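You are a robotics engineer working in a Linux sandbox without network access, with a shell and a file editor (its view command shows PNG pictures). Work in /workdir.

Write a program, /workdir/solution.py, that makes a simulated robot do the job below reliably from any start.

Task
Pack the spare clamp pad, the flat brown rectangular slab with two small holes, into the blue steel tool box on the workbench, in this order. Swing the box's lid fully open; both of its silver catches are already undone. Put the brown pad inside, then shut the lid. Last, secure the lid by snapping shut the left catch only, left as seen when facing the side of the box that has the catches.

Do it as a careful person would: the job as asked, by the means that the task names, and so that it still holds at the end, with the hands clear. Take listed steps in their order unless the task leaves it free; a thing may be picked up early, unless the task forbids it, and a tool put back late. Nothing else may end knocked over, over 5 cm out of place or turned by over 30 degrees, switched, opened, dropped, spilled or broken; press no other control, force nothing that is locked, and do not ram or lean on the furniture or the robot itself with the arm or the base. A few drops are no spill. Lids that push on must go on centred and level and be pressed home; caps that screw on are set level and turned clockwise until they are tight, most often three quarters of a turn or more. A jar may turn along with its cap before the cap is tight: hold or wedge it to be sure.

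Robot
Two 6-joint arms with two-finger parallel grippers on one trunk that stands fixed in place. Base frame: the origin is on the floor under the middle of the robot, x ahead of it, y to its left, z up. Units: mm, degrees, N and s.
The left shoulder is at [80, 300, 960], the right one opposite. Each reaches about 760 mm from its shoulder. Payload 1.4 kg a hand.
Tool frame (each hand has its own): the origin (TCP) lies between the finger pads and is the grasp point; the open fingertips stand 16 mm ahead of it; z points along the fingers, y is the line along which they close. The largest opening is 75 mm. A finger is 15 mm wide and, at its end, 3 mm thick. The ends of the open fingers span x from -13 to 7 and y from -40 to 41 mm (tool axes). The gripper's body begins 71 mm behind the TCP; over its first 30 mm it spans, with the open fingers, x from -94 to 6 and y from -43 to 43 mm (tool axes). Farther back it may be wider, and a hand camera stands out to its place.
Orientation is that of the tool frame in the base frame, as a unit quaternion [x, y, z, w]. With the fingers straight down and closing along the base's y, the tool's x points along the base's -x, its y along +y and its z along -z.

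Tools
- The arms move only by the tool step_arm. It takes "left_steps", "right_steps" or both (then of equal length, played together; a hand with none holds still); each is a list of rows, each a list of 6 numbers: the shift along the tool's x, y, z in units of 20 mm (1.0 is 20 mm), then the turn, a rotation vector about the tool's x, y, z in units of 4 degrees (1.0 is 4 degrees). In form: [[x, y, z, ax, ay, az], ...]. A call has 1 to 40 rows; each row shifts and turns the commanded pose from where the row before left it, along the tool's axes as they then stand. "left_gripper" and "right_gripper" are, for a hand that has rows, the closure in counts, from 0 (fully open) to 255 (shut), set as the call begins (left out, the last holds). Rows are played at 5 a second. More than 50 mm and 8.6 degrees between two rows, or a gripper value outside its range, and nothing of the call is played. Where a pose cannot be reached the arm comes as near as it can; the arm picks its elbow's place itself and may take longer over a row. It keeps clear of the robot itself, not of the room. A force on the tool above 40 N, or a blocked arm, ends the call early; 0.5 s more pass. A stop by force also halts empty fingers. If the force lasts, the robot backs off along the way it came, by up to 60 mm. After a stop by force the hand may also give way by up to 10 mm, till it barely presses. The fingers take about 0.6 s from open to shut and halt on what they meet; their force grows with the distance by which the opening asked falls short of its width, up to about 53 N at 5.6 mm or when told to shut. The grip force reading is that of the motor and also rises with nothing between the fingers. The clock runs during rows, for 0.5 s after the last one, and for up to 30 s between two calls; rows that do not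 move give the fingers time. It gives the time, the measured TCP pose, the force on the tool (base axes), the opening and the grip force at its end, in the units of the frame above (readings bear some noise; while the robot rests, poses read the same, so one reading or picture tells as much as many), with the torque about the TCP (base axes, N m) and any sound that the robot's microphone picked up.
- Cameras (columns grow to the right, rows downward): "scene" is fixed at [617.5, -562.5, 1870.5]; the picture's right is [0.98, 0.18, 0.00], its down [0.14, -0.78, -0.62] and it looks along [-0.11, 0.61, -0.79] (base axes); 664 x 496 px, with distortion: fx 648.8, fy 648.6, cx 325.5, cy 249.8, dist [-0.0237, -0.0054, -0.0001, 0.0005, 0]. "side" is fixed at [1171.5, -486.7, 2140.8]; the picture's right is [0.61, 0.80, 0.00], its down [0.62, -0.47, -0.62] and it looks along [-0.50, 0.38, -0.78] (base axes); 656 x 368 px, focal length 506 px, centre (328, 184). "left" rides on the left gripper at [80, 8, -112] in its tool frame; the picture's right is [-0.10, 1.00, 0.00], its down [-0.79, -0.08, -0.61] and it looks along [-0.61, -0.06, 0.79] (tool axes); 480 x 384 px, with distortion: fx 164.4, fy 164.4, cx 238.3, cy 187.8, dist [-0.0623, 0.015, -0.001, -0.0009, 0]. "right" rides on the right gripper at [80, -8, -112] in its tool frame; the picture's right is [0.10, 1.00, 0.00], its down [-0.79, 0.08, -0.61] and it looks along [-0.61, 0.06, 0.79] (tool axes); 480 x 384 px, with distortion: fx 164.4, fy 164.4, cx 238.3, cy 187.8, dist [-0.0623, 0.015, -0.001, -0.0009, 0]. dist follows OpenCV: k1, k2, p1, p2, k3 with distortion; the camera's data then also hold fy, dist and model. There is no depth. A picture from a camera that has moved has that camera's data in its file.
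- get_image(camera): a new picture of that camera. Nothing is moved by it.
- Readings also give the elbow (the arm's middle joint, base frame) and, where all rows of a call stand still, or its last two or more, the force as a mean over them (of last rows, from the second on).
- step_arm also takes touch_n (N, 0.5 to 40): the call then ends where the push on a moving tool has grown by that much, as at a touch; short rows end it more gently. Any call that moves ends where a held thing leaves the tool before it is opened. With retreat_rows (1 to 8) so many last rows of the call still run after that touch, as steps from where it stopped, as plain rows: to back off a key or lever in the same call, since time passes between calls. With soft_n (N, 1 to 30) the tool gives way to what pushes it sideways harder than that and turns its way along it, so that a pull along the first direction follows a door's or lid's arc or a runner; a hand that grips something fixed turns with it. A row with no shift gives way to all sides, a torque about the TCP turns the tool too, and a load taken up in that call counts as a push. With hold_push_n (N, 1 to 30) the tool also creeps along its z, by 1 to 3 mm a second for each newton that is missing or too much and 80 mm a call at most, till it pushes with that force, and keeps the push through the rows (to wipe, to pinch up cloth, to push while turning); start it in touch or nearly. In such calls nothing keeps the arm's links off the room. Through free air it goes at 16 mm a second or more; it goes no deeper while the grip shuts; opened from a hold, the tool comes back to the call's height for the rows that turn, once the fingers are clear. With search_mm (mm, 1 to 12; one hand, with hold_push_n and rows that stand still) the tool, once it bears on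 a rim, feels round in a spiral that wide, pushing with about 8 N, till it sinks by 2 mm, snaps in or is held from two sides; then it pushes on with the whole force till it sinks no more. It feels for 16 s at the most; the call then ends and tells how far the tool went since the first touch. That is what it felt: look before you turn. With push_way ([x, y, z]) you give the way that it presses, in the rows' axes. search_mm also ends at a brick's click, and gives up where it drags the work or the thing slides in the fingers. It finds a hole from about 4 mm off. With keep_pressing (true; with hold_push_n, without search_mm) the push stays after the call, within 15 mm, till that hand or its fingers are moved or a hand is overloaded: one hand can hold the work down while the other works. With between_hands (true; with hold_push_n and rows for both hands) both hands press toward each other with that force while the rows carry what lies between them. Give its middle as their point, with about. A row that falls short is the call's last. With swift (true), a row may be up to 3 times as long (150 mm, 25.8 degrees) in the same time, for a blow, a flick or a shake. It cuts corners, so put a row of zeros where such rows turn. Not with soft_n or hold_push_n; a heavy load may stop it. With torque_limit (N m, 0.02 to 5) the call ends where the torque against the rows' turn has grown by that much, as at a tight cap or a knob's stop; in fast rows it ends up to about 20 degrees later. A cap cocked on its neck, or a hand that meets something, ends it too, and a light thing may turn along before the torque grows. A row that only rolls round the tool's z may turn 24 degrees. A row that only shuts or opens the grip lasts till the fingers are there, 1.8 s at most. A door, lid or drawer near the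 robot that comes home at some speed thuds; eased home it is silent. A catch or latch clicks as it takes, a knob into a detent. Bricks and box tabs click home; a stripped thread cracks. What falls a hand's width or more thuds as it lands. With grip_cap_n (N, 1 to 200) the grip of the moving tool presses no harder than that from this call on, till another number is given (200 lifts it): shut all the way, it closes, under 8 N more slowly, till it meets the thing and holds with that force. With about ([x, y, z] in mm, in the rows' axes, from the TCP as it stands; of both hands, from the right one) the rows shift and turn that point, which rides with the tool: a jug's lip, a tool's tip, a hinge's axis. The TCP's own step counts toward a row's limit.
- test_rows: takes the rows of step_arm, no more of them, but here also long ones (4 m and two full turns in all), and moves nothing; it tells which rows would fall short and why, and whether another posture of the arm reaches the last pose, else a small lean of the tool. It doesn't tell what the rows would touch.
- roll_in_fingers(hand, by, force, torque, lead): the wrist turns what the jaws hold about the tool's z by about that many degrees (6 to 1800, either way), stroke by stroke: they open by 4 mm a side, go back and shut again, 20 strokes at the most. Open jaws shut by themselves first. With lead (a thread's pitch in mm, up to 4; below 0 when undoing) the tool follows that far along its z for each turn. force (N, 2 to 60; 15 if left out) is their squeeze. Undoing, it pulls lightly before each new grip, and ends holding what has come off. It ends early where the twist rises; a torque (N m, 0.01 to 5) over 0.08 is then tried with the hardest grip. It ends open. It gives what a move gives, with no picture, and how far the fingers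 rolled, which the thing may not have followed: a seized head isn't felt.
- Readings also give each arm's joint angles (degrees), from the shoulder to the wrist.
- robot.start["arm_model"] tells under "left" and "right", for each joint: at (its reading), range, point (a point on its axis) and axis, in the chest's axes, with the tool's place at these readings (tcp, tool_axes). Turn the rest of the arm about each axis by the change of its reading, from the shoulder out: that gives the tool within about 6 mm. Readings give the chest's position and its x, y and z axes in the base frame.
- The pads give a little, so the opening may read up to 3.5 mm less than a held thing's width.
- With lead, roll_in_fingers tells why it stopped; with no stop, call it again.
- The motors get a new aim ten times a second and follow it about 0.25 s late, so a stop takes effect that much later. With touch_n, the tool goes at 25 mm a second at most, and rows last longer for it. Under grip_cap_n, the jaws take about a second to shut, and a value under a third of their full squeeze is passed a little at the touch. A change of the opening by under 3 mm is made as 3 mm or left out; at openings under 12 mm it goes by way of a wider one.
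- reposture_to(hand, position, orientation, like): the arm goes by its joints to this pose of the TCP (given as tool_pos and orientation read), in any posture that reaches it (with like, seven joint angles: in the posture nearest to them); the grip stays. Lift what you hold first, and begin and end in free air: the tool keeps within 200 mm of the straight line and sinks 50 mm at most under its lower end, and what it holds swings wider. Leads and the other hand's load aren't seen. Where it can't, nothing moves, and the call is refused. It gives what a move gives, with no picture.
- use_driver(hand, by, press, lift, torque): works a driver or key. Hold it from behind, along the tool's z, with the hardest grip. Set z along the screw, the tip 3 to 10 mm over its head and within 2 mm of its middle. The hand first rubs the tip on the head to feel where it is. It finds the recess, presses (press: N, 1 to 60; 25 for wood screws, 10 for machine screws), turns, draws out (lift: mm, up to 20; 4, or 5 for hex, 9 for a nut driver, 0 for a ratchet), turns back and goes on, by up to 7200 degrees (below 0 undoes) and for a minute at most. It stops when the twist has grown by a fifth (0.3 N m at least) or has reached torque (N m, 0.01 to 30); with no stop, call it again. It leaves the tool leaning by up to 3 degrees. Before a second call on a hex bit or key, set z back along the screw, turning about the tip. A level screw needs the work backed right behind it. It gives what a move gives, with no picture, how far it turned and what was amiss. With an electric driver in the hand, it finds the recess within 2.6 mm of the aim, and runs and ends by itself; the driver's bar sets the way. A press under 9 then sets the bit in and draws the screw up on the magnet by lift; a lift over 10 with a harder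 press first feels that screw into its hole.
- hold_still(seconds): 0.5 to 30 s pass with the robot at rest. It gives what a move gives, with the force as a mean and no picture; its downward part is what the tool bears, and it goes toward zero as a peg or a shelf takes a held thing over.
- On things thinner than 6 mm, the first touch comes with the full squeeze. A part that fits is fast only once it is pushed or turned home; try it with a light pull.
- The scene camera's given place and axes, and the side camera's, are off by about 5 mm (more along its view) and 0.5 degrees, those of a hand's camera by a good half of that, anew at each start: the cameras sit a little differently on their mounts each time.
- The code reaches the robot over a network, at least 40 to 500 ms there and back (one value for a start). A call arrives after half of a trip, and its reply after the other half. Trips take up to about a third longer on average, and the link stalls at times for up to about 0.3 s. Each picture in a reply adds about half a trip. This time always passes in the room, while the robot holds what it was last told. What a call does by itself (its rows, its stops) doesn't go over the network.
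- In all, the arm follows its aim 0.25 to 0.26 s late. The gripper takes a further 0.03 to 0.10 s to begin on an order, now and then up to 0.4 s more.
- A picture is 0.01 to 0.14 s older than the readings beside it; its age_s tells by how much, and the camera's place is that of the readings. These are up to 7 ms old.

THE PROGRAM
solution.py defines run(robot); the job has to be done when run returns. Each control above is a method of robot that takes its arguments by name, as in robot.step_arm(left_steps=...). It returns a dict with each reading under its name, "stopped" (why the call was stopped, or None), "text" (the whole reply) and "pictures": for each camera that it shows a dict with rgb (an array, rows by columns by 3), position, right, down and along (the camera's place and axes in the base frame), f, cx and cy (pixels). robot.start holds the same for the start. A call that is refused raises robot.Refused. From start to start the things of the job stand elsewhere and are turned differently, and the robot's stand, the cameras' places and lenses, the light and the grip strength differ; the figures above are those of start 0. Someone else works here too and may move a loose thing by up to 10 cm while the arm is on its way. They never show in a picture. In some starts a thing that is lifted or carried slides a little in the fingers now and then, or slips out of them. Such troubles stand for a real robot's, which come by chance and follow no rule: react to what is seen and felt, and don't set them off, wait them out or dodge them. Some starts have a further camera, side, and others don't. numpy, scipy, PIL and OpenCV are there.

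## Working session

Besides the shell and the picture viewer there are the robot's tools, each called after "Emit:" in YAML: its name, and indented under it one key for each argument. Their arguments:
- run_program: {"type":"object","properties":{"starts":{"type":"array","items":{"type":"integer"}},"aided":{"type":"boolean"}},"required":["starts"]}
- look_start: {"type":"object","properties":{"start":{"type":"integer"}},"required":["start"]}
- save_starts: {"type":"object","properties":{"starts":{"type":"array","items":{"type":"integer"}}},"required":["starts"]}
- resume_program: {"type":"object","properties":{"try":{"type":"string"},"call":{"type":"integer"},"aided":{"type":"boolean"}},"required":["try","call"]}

Start 0 reads:
clock: 0.0
left_tool_pos: [398.8, 301.5, 885.5]
left_orientation: [0.0, 1.0, -0.002, 0.004]
left_wrist_force: [0.0, 0.7, -0.8]
left_moment: [0.0, 0.02, -0.01]
left_opening: 75.0
left_grasp_force: 0.1
left_joint angles: [-0.4, 26.7, 0.0, 93.2, 59.7, 89.7, -0.4]
left_elbow: [197.9, 301.0, 1195.9]
right_tool_pos: [397.5, -298.9, 884.1]
right_orientation: [-0.004, 1.0, -0.001, 0.001]
right_wrist_force: [-0.7, 0.5, 0.3]
right_moment: [0.01, -0.01, 0.01]
right_opening: 75.0
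right_grasp_force: 0.0
right_joint angles: [0.2, 26.8, 0.0, 93.3, 59.8, 90.1, -0.2]
right_elbow: [199.1, -299.1, 1196.1]
chest position: [-0.1, -0.0, 959.9]
chest axes: [[1.0, 0.0, 0.0], [0.0, 1.0, 0.0], [0.0, 0.0, 1.0]]
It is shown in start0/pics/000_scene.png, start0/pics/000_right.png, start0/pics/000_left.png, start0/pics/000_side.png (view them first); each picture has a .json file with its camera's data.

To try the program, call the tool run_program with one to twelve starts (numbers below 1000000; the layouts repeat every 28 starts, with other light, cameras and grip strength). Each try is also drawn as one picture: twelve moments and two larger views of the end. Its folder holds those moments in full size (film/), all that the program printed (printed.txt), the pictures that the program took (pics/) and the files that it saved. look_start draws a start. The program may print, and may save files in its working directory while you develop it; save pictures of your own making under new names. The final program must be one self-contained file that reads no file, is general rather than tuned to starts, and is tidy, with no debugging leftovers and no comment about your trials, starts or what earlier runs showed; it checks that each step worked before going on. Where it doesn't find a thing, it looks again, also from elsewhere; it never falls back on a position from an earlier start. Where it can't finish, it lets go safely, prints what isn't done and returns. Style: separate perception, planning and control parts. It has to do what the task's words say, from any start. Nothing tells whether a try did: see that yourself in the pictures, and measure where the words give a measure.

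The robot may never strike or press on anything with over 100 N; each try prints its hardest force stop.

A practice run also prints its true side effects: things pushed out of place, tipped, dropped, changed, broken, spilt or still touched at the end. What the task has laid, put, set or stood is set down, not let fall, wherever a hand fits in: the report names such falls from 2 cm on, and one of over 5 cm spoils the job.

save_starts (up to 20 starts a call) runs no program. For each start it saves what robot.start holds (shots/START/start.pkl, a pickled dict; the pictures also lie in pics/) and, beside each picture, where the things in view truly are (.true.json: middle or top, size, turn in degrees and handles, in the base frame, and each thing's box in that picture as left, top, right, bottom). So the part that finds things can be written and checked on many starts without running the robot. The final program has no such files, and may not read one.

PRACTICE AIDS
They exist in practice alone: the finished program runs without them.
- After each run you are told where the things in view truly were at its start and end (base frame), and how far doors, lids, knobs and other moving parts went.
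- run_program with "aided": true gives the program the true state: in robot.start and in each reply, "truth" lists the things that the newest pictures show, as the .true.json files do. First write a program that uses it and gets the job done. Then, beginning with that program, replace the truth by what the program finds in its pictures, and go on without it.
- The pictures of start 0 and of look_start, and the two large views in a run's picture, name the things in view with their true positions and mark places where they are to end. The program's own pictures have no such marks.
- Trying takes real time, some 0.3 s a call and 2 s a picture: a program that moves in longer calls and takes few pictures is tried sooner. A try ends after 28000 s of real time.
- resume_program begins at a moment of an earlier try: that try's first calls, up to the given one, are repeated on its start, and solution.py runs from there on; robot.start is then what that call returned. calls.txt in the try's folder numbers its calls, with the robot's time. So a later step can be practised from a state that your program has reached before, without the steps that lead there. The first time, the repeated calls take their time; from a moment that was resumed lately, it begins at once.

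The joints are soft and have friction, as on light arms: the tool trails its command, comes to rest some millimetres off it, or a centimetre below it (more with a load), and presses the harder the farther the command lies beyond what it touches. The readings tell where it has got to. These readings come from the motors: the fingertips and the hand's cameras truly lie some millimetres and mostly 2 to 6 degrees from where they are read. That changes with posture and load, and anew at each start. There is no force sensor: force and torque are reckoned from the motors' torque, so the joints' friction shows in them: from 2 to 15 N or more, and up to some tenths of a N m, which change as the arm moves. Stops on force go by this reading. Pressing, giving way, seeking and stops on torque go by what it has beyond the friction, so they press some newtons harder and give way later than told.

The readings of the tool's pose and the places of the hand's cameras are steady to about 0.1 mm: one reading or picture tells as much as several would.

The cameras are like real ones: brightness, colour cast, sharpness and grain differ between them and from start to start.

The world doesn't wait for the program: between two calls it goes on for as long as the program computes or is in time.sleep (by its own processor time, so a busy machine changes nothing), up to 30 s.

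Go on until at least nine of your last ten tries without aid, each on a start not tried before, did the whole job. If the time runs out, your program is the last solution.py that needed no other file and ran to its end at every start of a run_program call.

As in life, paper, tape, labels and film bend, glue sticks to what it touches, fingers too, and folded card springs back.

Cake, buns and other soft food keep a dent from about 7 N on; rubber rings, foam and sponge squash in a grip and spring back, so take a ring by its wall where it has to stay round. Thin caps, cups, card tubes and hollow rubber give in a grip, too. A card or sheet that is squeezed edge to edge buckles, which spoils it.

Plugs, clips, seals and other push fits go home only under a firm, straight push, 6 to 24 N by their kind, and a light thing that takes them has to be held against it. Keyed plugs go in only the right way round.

```bash
cd /workdir; ls -laR . | head -50; cat start0/pics/*.json; nproc; free -g; python3 -c "import cv2, scipy, numpy; print(cv2.__version__, scipy.__version__, numpy.__version__)"; pip list 2>/dev/null
```

```text
.:
total 16
drwxr-xr-x  4 agent agent 4096 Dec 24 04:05 .
drwxr-xr-x 22 root  root  4096 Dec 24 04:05 ..
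drwxr-xr-x  2 agent agent 4096 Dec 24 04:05 pics
drwxr-xr-x  3 agent agent 4096 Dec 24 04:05 start0

./pics:
total 8
drwxr-xr-x 2 agent agent 4096 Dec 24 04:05 .
drwxr-xr-x 4 agent agent 4096 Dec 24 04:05 ..

./start0:
total 12
drwxr-xr-x 3 agent agent 4096 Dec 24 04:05 .
drwxr-xr-x 4 agent agent 4096 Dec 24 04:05 ..
drwxr-xr-x 2 agent agent 4096 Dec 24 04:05 pics

./start0/pics:
total 1412
drwxr-xr-x 2 agent agent   4096 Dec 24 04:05 .
drwxr-xr-x 3 agent agent   4096 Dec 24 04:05 ..
-rw-r--r-- 1 agent agent    275 Jan  1  1970 000_left.json
-rw-r--r-- 1 agent agent 250607 Jan  1  1970 000_left.png
-rw-r--r-- 1 agent agent    269 Jan  1  1970 000_right.json
-rw-r--r-- 1 agent agent 286399 Jan  1  1970 000_right.png
-rw-r--r-- 1 agent agent    276 Jan  1  1970 000_scene.json
-rw-r--r-- 1 agent agent 491172 Jan  1  1970 000_scene.png
-rw-r--r-- 1 agent agent    195 Jan  1  1970 000_side.json
-rw-r--r-- 1 agent agent 386325 Jan  1  1970 000_side.png
{"position": [318.0, 309.4, 996.4], "right": [0.0976, 0.9953, -0.0039], "down": [0.7819, -0.0742, 0.6189], "along": [0.6156, -0.0634, -0.7855], "f": 164.4, "cx": 238.3, "cy": 187.8, "fy": 164.4, "dist": [-0.0623, 0.015, -0.001, -0.0009, 0], "model": "radial", "age_s": 0.017}{"position": [315.9, -306.5, 996.7], "right": [-0.1051, 0.9945, 0.0], "down": [0.7857, 0.083, 0.613], "along": [0.6096, 0.0645, -0.7901], "f": 164.4, "cx": 238.3, "cy": 187.8, "fy": 164.4, "dist": [-0.0623, 0.015, -0.001, -0.0009, 0], "model": "radial", "age_s": 0.035}{"position": [617.5, -562.5, 1870.5], "right": [0.9842, 0.1771, 0.0], "down": [0.1395, -0.7752, -0.6161], "along": [-0.1091, 0.6064, -0.7876], "f": 648.8, "cx": 325.5, "cy": 249.8, "fy": 648.6, "dist": [-0.0237, -0.0054, -0.0001, 0.0005, 0], "model": "radial", "age_s": 0.016}{"position": [1171.5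, -486.7, 2140.8], "right": [0.6059, 0.7955, 0.0], "down": [0.6223, -0.474, -0.623], "along": [-0.4956, 0.3775, -0.7822], "f": 505.5, "cx": 328.0, "cy": 184.0, "age_s": 0.027}2
               total        used        free      shared  buff/cache   available
Mem:               3           0           3           0           0           3
Swap:              0           0           0
4.12.0 1.16.1 2.3.5
```

View /workdir/start0/pics/000_scene.png

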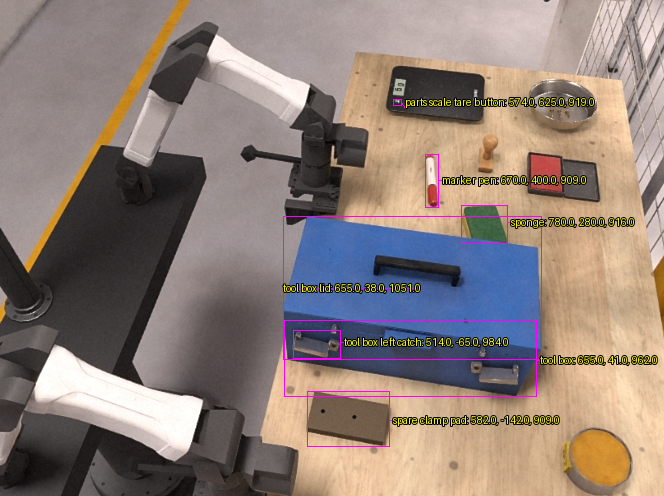

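View /workdir/start0/pics/000_side.png

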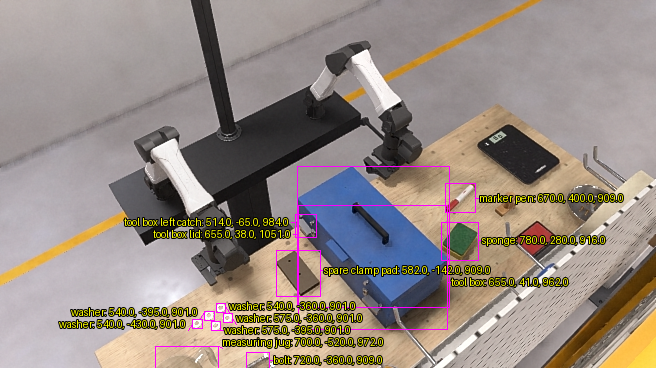

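View /workdir/start0/pics/000_left.png

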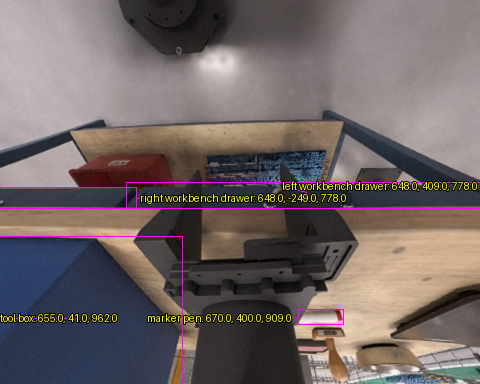

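View /workdir/start0/pics/000_right.png

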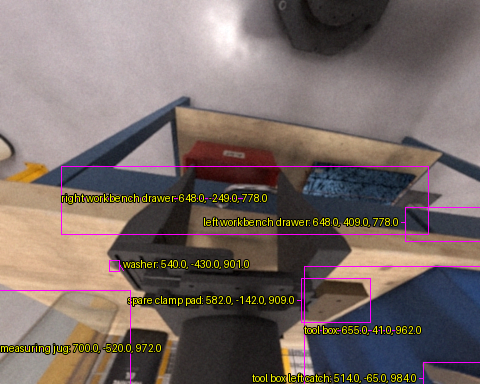

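Emit:
save_starts:
  starts: [0,1,2,3,4,5,6,7,8,9,10,11,12,13,14,15,16,17,18,19]

```text
shots/0: start.pkl, pics/000_scene.true.json, pics/000_right.true.json, pics/000_left.true.json, pics/000_side.true.json
shots/1: start.pkl, pics/000_scene.true.json, pics/000_right.true.json, pics/000_left.true.json, pics/000_side.true.json
shots/2: start.pkl, pics/000_scene.true.json, pics/000_right.true.json, pics/000_left.true.json, pics/000_side.true.json
shots/3: start.pkl, pics/000_scene.true.json, pics/000_right.true.json, pics/000_left.true.json, pics/000_side.true.json
shots/4: start.pkl, pics/000_scene.true.json, pics/000_right.true.json, pics/000_left.true.json, pics/000_side.true.json
shots/5: start.pkl, pics/000_scene.true.json, pics/000_right.true.json, pics/000_left.true.json, pics/000_side.true.json
shots/6: start.pkl, pics/000_scene.true.json, pics/000_right.true.json, pics/000_left.true.json, pics/000_side.true.json
shots/7: start.pkl, pics/000_scene.true.json, pics/000_right.true.json, pics/000_left.true.json, pics/000_side.true.json
shots/8: start.pkl, pics/000_scene.true.json, pics/000_right.true.json, pics/000_left.true.json, pics/000_side.true.json
shots/9: start.pkl, pics/000_scene.true.json, pics/000_right.true.json, pics/000_left.true.json, pics/000_side.true.json
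shots/10: start.pkl, pics/000_scene.true.json, pics/000_right.true.json, pics/000_left.true.json, pics/000_side.true.json
shots/11: start.pkl, pics/000_scene.true.json, pics/000_right.true.json, pics/000_left.true.json, pics/000_side.true.json
shots/12: start.pkl, pics/000_scene.true.json, pics/000_right.true.json, pics/000_left.true.json, pics/000_side.true.json
shots/13: start.pkl, pics/000_scene.true.json, pics/000_right.true.json, pics/000_left.true.json, pics/000_side.true.json
shots/14: start.pkl, pics/000_scene.true.json, pics/000_right.true.json, pics/000_left.true.json, pics/000_side.true.json
shots/15: start.pkl, pics/000_scene.true.json, pics/000_right.true.json, pics/000_left.true.json, pics/000_side.true.json
shots/16: start.pkl, pics/000_scene.true.json, pics/000_right.true.json, pics/000_left.true.json, pics/000_side.true.json
shots/17: start.pkl, pics/000_scene.true.json, pics/000_right.true.json, pics/000_left.true.json, pics/000_side.true.json
shots/18: start.pkl, pics/000_scene.true.json, pics/000_right.true.json, pics/000_left.true.json, pics/000_side.true.json
shots/19: start.pkl, pics/000_scene.true.json, pics/000_right.true.json, pics/000_left.true.json, pics/000_side.true.json
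```

```bash
cd /workdir; ls -R shots/0; cat shots/0/pics/000_scene.true.json; echo; python3 -c "
import pickle
d=pickle.load(open('shots/0/start.pkl','rb'))
for k,v in d.items():
    if k=='pictures':
        for c,p in v.items(): print(c,{a:(b.shape if a=='rgb' else b) for a,b in p.items()})
    else: print(k,':',v)
"
```

```text
shots/0:
pics
start.pkl

shots/0/pics:
000_left.json
000_left.png
000_left.true.json
000_right.json
000_right.png
000_right.true.json
000_scene.json
000_scene.png
000_scene.true.json
000_side.json
000_side.png
000_side.true.json
{"time_s": 0.0, "things": [{"name": "tool box lid", "centre": [655.0, 38.0, 1051.0], "handles": [[655.0, -68.0, 1043.0]], "moves": "turns", "axis": [-1.0, 0.0, 0.0], "pivot": [655.0, 139.0, 1024.0], "now": -0.0, "shut_open": [0.0, 100.0], "box": [283, 216, 541, 359]}, {"name": "spare clamp pad", "centre": [582.0, -142.0, 909.0], "size": [120.0, 62.0, 18.0], "yaw": -1.0, "tilt": 0, "foot_top_z": [900.0, 917.0], "box": [307, 391, 389, 446]}, {"name": "tool box", "centre": [655.0, 41.0, 962.0], "size": [380.0, 190.0, 125.0], "yaw": 0.0, "tilt": 0, "foot_top_z": [900.0, 1025.0], "box": [284, 320, 536, 396]}, {"name": "tool box left catch", "centre": [514.0, -65.0, 984.0], "handles": [[504.0, -71.0, 984.0]], "moves": "turns", "axis": [0.0, -1.0, 0.0], "pivot": [545.0, -54.0, 989.0], "now": 80.0, "shut_open": [0.0, 80.0], "box": [293, 330, 340, 358]}, {"name": "washer", "centre": [540.0, -360.0, 901.0], "size": [24.0, 24.0, 3.0], "yaw": -90.0, "tilt": 0, "foot_top_z": [900.0, 903.0]}, {"name": "washer", "centre": [540.0, -395.0, 901.0], "size": [24.0, 24.0, 3.0], "yaw": -90.0, "tilt": 0, "foot_top_z": [900.0, 903.0]}, {"name": "washer", "centre": [575.0, -360.0, 901.0], "size": [24.0, 24.0, 3.0], "yaw": -90.0, "tilt": 0, "foot_top_z":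 [900.0, 903.0]}, {"name": "washer", "centre": [540.0, -430.0, 901.0], "size": [24.0, 24.0, 3.0], "yaw": -90.0, "tilt": 0, "foot_top_z": [900.0, 903.0]}, {"name": "washer", "centre": [575.0, -395.0, 901.0], "size": [24.0, 24.0, 3.0], "yaw": -90.0, "tilt": 0, "foot_top_z": [900.0, 903.0]}, {"name": "right workbench drawer", "centre": [648.0, -249.0, 778.0], "handles": [[466.0, -249.0, 798.0]], "moves": "slides", "axis": [-1.0, 0.0, 0.0], "now": 0.0, "shut_open": [0.0, 415.0]}, {"name": "marker pen", "centre": [670.0, 400.0, 909.0], "size": [135.0, 20.0, 18.0], "yaw": -82.0, "tilt": 0, "foot_top_z": [900.0, 918.0], "box": [425, 154, 438, 207]}, {"name": "left workbench drawer", "centre": [648.0, 409.0, 778.0], "handles": [[466.0, 409.0, 798.0]], "moves": "slides", "axis": [-1.0, 0.0, 0.0], "now": 0.0, "shut_open": [0.0, 415.0]}, {"name": "bolt", "centre": [720.0, -360.0, 909.0], "size": [58.0, 20.0, 17.0], "yaw": -98.0, "tilt": 0, "foot_top_z": [900.0, 917.0]}, {"name": "parts scale tare button", "centre": [574.0, 625.0, 919.0], "handles": [[574.0, 625.0, 921.0]], "moves": "slides", "axis": [0.0, 0.0, -1.0], "now": -0.0, "shut_open": [0.0, 2.0], "box": [393, 99, 401, 105]}, {"name": "sponge", "centre": [780.0, 280.0, 916.0], "corners": [[821.0, 244.0, 903.0], [797.0, 331.0, 903.0], [739.0, 316.0, 903.0], [763.0, 229.0, 929.0]], "top_z": 932.0, "box": [461, 205, 507, 243]}, {"name": "measuring jug", "centre": [700.0, -520.0, 972.0], "size": [173.0, 120.0, 145.0], "yaw": 110.0, "tilt": 0, "foot_top_z": [900.0, 1045.0], "handles": [[673.0, -444.0, 980.0]]}]}
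stopped : None
text : clock: 0.0
left_tool_pos: [398.8, 301.5, 885.5]
left_orientation: [0.0, 1.0, -0.002, 0.004]
left_wrist_force: [0.0, 0.7, -0.8]
left_moment: [0.0, 0.02, -0.01]
left_opening: 75.0
left_grasp_force: 0.1
left_joint angles: [-0.4, 26.7, 0.0, 93.2, 59.7, 89.7, -0.4]
left_elbow: [197.9, 301.0, 1195.9]
right_tool_pos: [397.5, -298.9, 884.1]
right_orientation: [-0.004, 1.0, -0.001, 0.001]
right_wrist_force: [-0.7, 0.5, 0.3]
right_moment: [0.01, -0.01, 0.01]
right_opening: 75.0
right_grasp_force: 0.0
right_joint angles: [0.2, 26.8, 0.0, 93.3, 59.8, 90.1, -0.2]
right_elbow: [199.1, -299.1, 1196.1]
chest position: [-0.1, -0.0, 959.9]
chest axes: [[1.0, 0.0, 0.0], [0.0, 1.0, 0.0], [0.0, 0.0, 1.0]]
clock : 0.0
left_tool_pos : [398.8, 301.5, 885.5]
left_orientation : [0.0, 1.0, -0.002, 0.004]
left_wrist_force : [0.0, 0.7, -0.8]
left_moment : [0.0, 0.02, -0.01]
left_opening : 75.0
left_grasp_force : 0.1
left_joint angles : [-0.4, 26.7, 0.0, 93.2, 59.7, 89.7, -0.4]
left_elbow : [197.9, 301.0, 1195.9]
right_tool_pos : [397.5, -298.9, 884.1]
right_orientation : [-0.004, 1.0, -0.001, 0.001]
right_wrist_force : [-0.7, 0.5, 0.3]
right_moment : [0.01, -0.01, 0.01]
right_opening : 75.0
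right_grasp_force : 0.0
right_joint angles : [0.2, 26.8, 0.0, 93.3, 59.8, 90.1, -0.2]
right_elbow : [199.1, -299.1, 1196.1]
chest position : [-0.1, -0.0, 959.9]
chest axes : [[1.0, 0.0, 0.0], [0.0, 1.0, 0.0], [0.0, 0.0, 1.0]]
scene {'position': array([ 617.5, -562.5, 1870.5]), 'right': array([0.9842, 0.1771, 0.    ]), 'down': array([ 0.1395, -0.7752, -0.6161]), 'along': array([-0.1091,  0.6064, -0.7876]), 'f': 648.8, 'cx': 325.5, 'cy': 249.8, 'fy': 648.6, 'dist': array([-0.0237, -0.0054, -0.0001,  0.0005,  0.    ]), 'model': 'radial', 'age_s': 0.016, 'rgb': (496, 664, 3)}
right {'position': array([ 315.9, -306.5,  996.7]), 'right': array([-0.1051,  0.9945,  0.    ]), 'down': array([0.7857, 0.083 , 0.613 ]), 'along': array([ 0.6096,  0.0645, -0.7901]), 'f': 164.4, 'cx': 238.3, 'cy': 187.8, 'fy': 164.4, 'dist': array([-0.0623,  0.015 , -0.001 , -0.0009,  0.    ]), 'model': 'radial', 'age_s': 0.035, 'rgb': (384, 480, 3)}
left {'position': array([318. , 309.4, 996.4]), 'right': array([ 0.0976,  0.9953, -0.0039]), 'down': array([ 0.7819, -0.0742,  0.6189]), 'along': array([ 0.6156, -0.0634, -0.7855]), 'f': 164.4, 'cx': 238.3, 'cy': 187.8, 'fy': 164.4, 'dist': array([-0.0623,  0.015 , -0.001 , -0.0009,  0.    ]), 'model': 'radial', 'age_s': 0.017, 'rgb': (384, 480, 3)}
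side {'position': array([1171.5, -486.7, 2140.8]), 'right': array([0.6059, 0.7955, 0.    ]), 'down': array([ 0.6223, -0.474 , -0.623 ]), 'along': array([-0.4956,  0.3775, -0.7822]), 'f': 505.5, 'cx': 328.0, 'cy': 184.0, 'age_s': 0.027, 'rgb': (368, 656, 3)}
arm_model : {'left': {'at': [-0.36, 26.66, 0.0, 93.18, 59.69, 89.66, -0.39], 'range': [[-148.0, 173.0], [-88.0, 118.0], [0.0, 0.0], [2.0, 175.0], [-88.0, 88.0], [2.0, 178.0], [-118.0, 118.0]], 'point': [[60.0, 300.0, -40.9], [80.0, 300.1, 0.0], [80.0, 300.1, 0.0], [198.4, 300.9, 235.9], [440.8, 302.4, 166.1], [480.9, 302.7, 92.4], [441.7, 302.2, 56.8]], 'axis': [[0.0, 0.0, -1.0], [-0.0063, 1.0, 0.0], [0.0, 0.0, 0.0], [-0.0063, 1.0, 0.0], [-0.0063, 1.0, 0.0], [0.9999, 0.0063, 0.0083], [-0.0084, 0.0058, 0.9999]], 'slides': [False, False, False, False, False, False, False], 'tcp': [398.8, 301.5, -74.6], 'tool_axes': [[-1.0, 0.0005, -0.0084], [0.0006, 1.0, -0.0058], [0.0084, -0.0058, -0.9999]]}, 'right': {'at': [0.24, 26.79, 0.0, 93.3, 59.83, 90.06, -0.17], 'range': [[-148.0, 173.0], [-88.0, 118.0], [0.0, 0.0], [2.0, 175.0], [-88.0, 88.0], [2.0, 178.0], [-118.0, 118.0]], 'point': [[60.0, -300.0, -40.9], [80.0, -299.9, 0.0], [80.0, -299.9, 0.0], [199.0, -299.4, 235.7], [441.1, -298.4, 164.7], [480.7, -298.3, 90.7], [441.2, -298.5, 55.4]], 'axis': [[0.0, 0.0, 1.0], [-0.0041, 1.0, 0.0], [0.0, 0.0, 0.0], [-0.0041, 1.0, 0.0], [-0.0041, 1.0, 0.0], [-1.0, -0.0041, -0.0013], [0.0013, -0.0011, -1.0]], 'slides': [False, False, False, False, False, False, False], 'tcp': [397.4, -298.9, -75.7], 'tool_axes': [[-1.0, -0.0071, -0.0013], [-0.0071, 1.0, -0.0011], [0.0013, -0.0011, -1.0]]}}
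```

Emit:
save_starts:
  starts: [20,21,22,23,24,25,26,27,28,29,30,31,32,33,34,35,36,37,38,39]

```text
shots/20: start.pkl, pics/000_scene.true.json, pics/000_right.true.json, pics/000_left.true.json, pics/000_side.true.json
shots/21: start.pkl, pics/000_scene.true.json, pics/000_right.true.json, pics/000_left.true.json, pics/000_side.true.json
shots/22: start.pkl, pics/000_scene.true.json, pics/000_right.true.json, pics/000_left.true.json, pics/000_side.true.json
shots/23: start.pkl, pics/000_scene.true.json, pics/000_right.true.json, pics/000_left.true.json, pics/000_side.true.json
shots/24: start.pkl, pics/000_scene.true.json, pics/000_right.true.json, pics/000_left.true.json, pics/000_side.true.json
shots/25: start.pkl, pics/000_scene.true.json, pics/000_right.true.json, pics/000_left.true.json, pics/000_side.true.json
shots/26: start.pkl, pics/000_scene.true.json, pics/000_right.true.json, pics/000_left.true.json, pics/000_side.true.json
shots/27: start.pkl, pics/000_scene.true.json, pics/000_right.true.json, pics/000_left.true.json, pics/000_side.true.json
shots/28: start.pkl, pics/000_scene.true.json, pics/000_right.true.json, pics/000_left.true.json, pics/000_side.true.json
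shots/29: start.pkl, pics/000_scene.true.json, pics/000_right.true.json, pics/000_left.true.json, pics/000_side.true.json
shots/30: start.pkl, pics/000_scene.true.json, pics/000_right.true.json, pics/000_left.true.json, pics/000_side.true.json
shots/31: start.pkl, pics/000_scene.true.json, pics/000_right.true.json, pics/000_left.true.json, pics/000_side.true.json
shots/32: start.pkl, pics/000_scene.true.json, pics/000_right.true.json, pics/000_left.true.json, pics/000_side.true.json
shots/33: start.pkl, pics/000_scene.true.json, pics/000_right.true.json, pics/000_left.true.json, pics/000_side.true.json
shots/34: start.pkl, pics/000_scene.true.json, pics/000_right.true.json, pics/000_left.true.json, pics/000_side.true.json
shots/35: start.pkl, pics/000_scene.true.json, pics/000_right.true.json, pics/000_left.true.json, pics/000_side.true.json
shots/36: start.pkl, pics/000_scene.true.json, pics/000_right.true.json, pics/000_left.true.json, pics/000_side.true.json
shots/37: start.pkl, pics/000_scene.true.json, pics/000_right.true.json, pics/000_left.true.json, pics/000_side.true.json
shots/38: start.pkl, pics/000_scene.true.json, pics/000_right.true.json, pics/000_left.true.json, pics/000_side.true.json
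shots/39: start.pkl, pics/000_scene.true.json, pics/000_right.true.json, pics/000_left.true.json, pics/000_side.true.json
```

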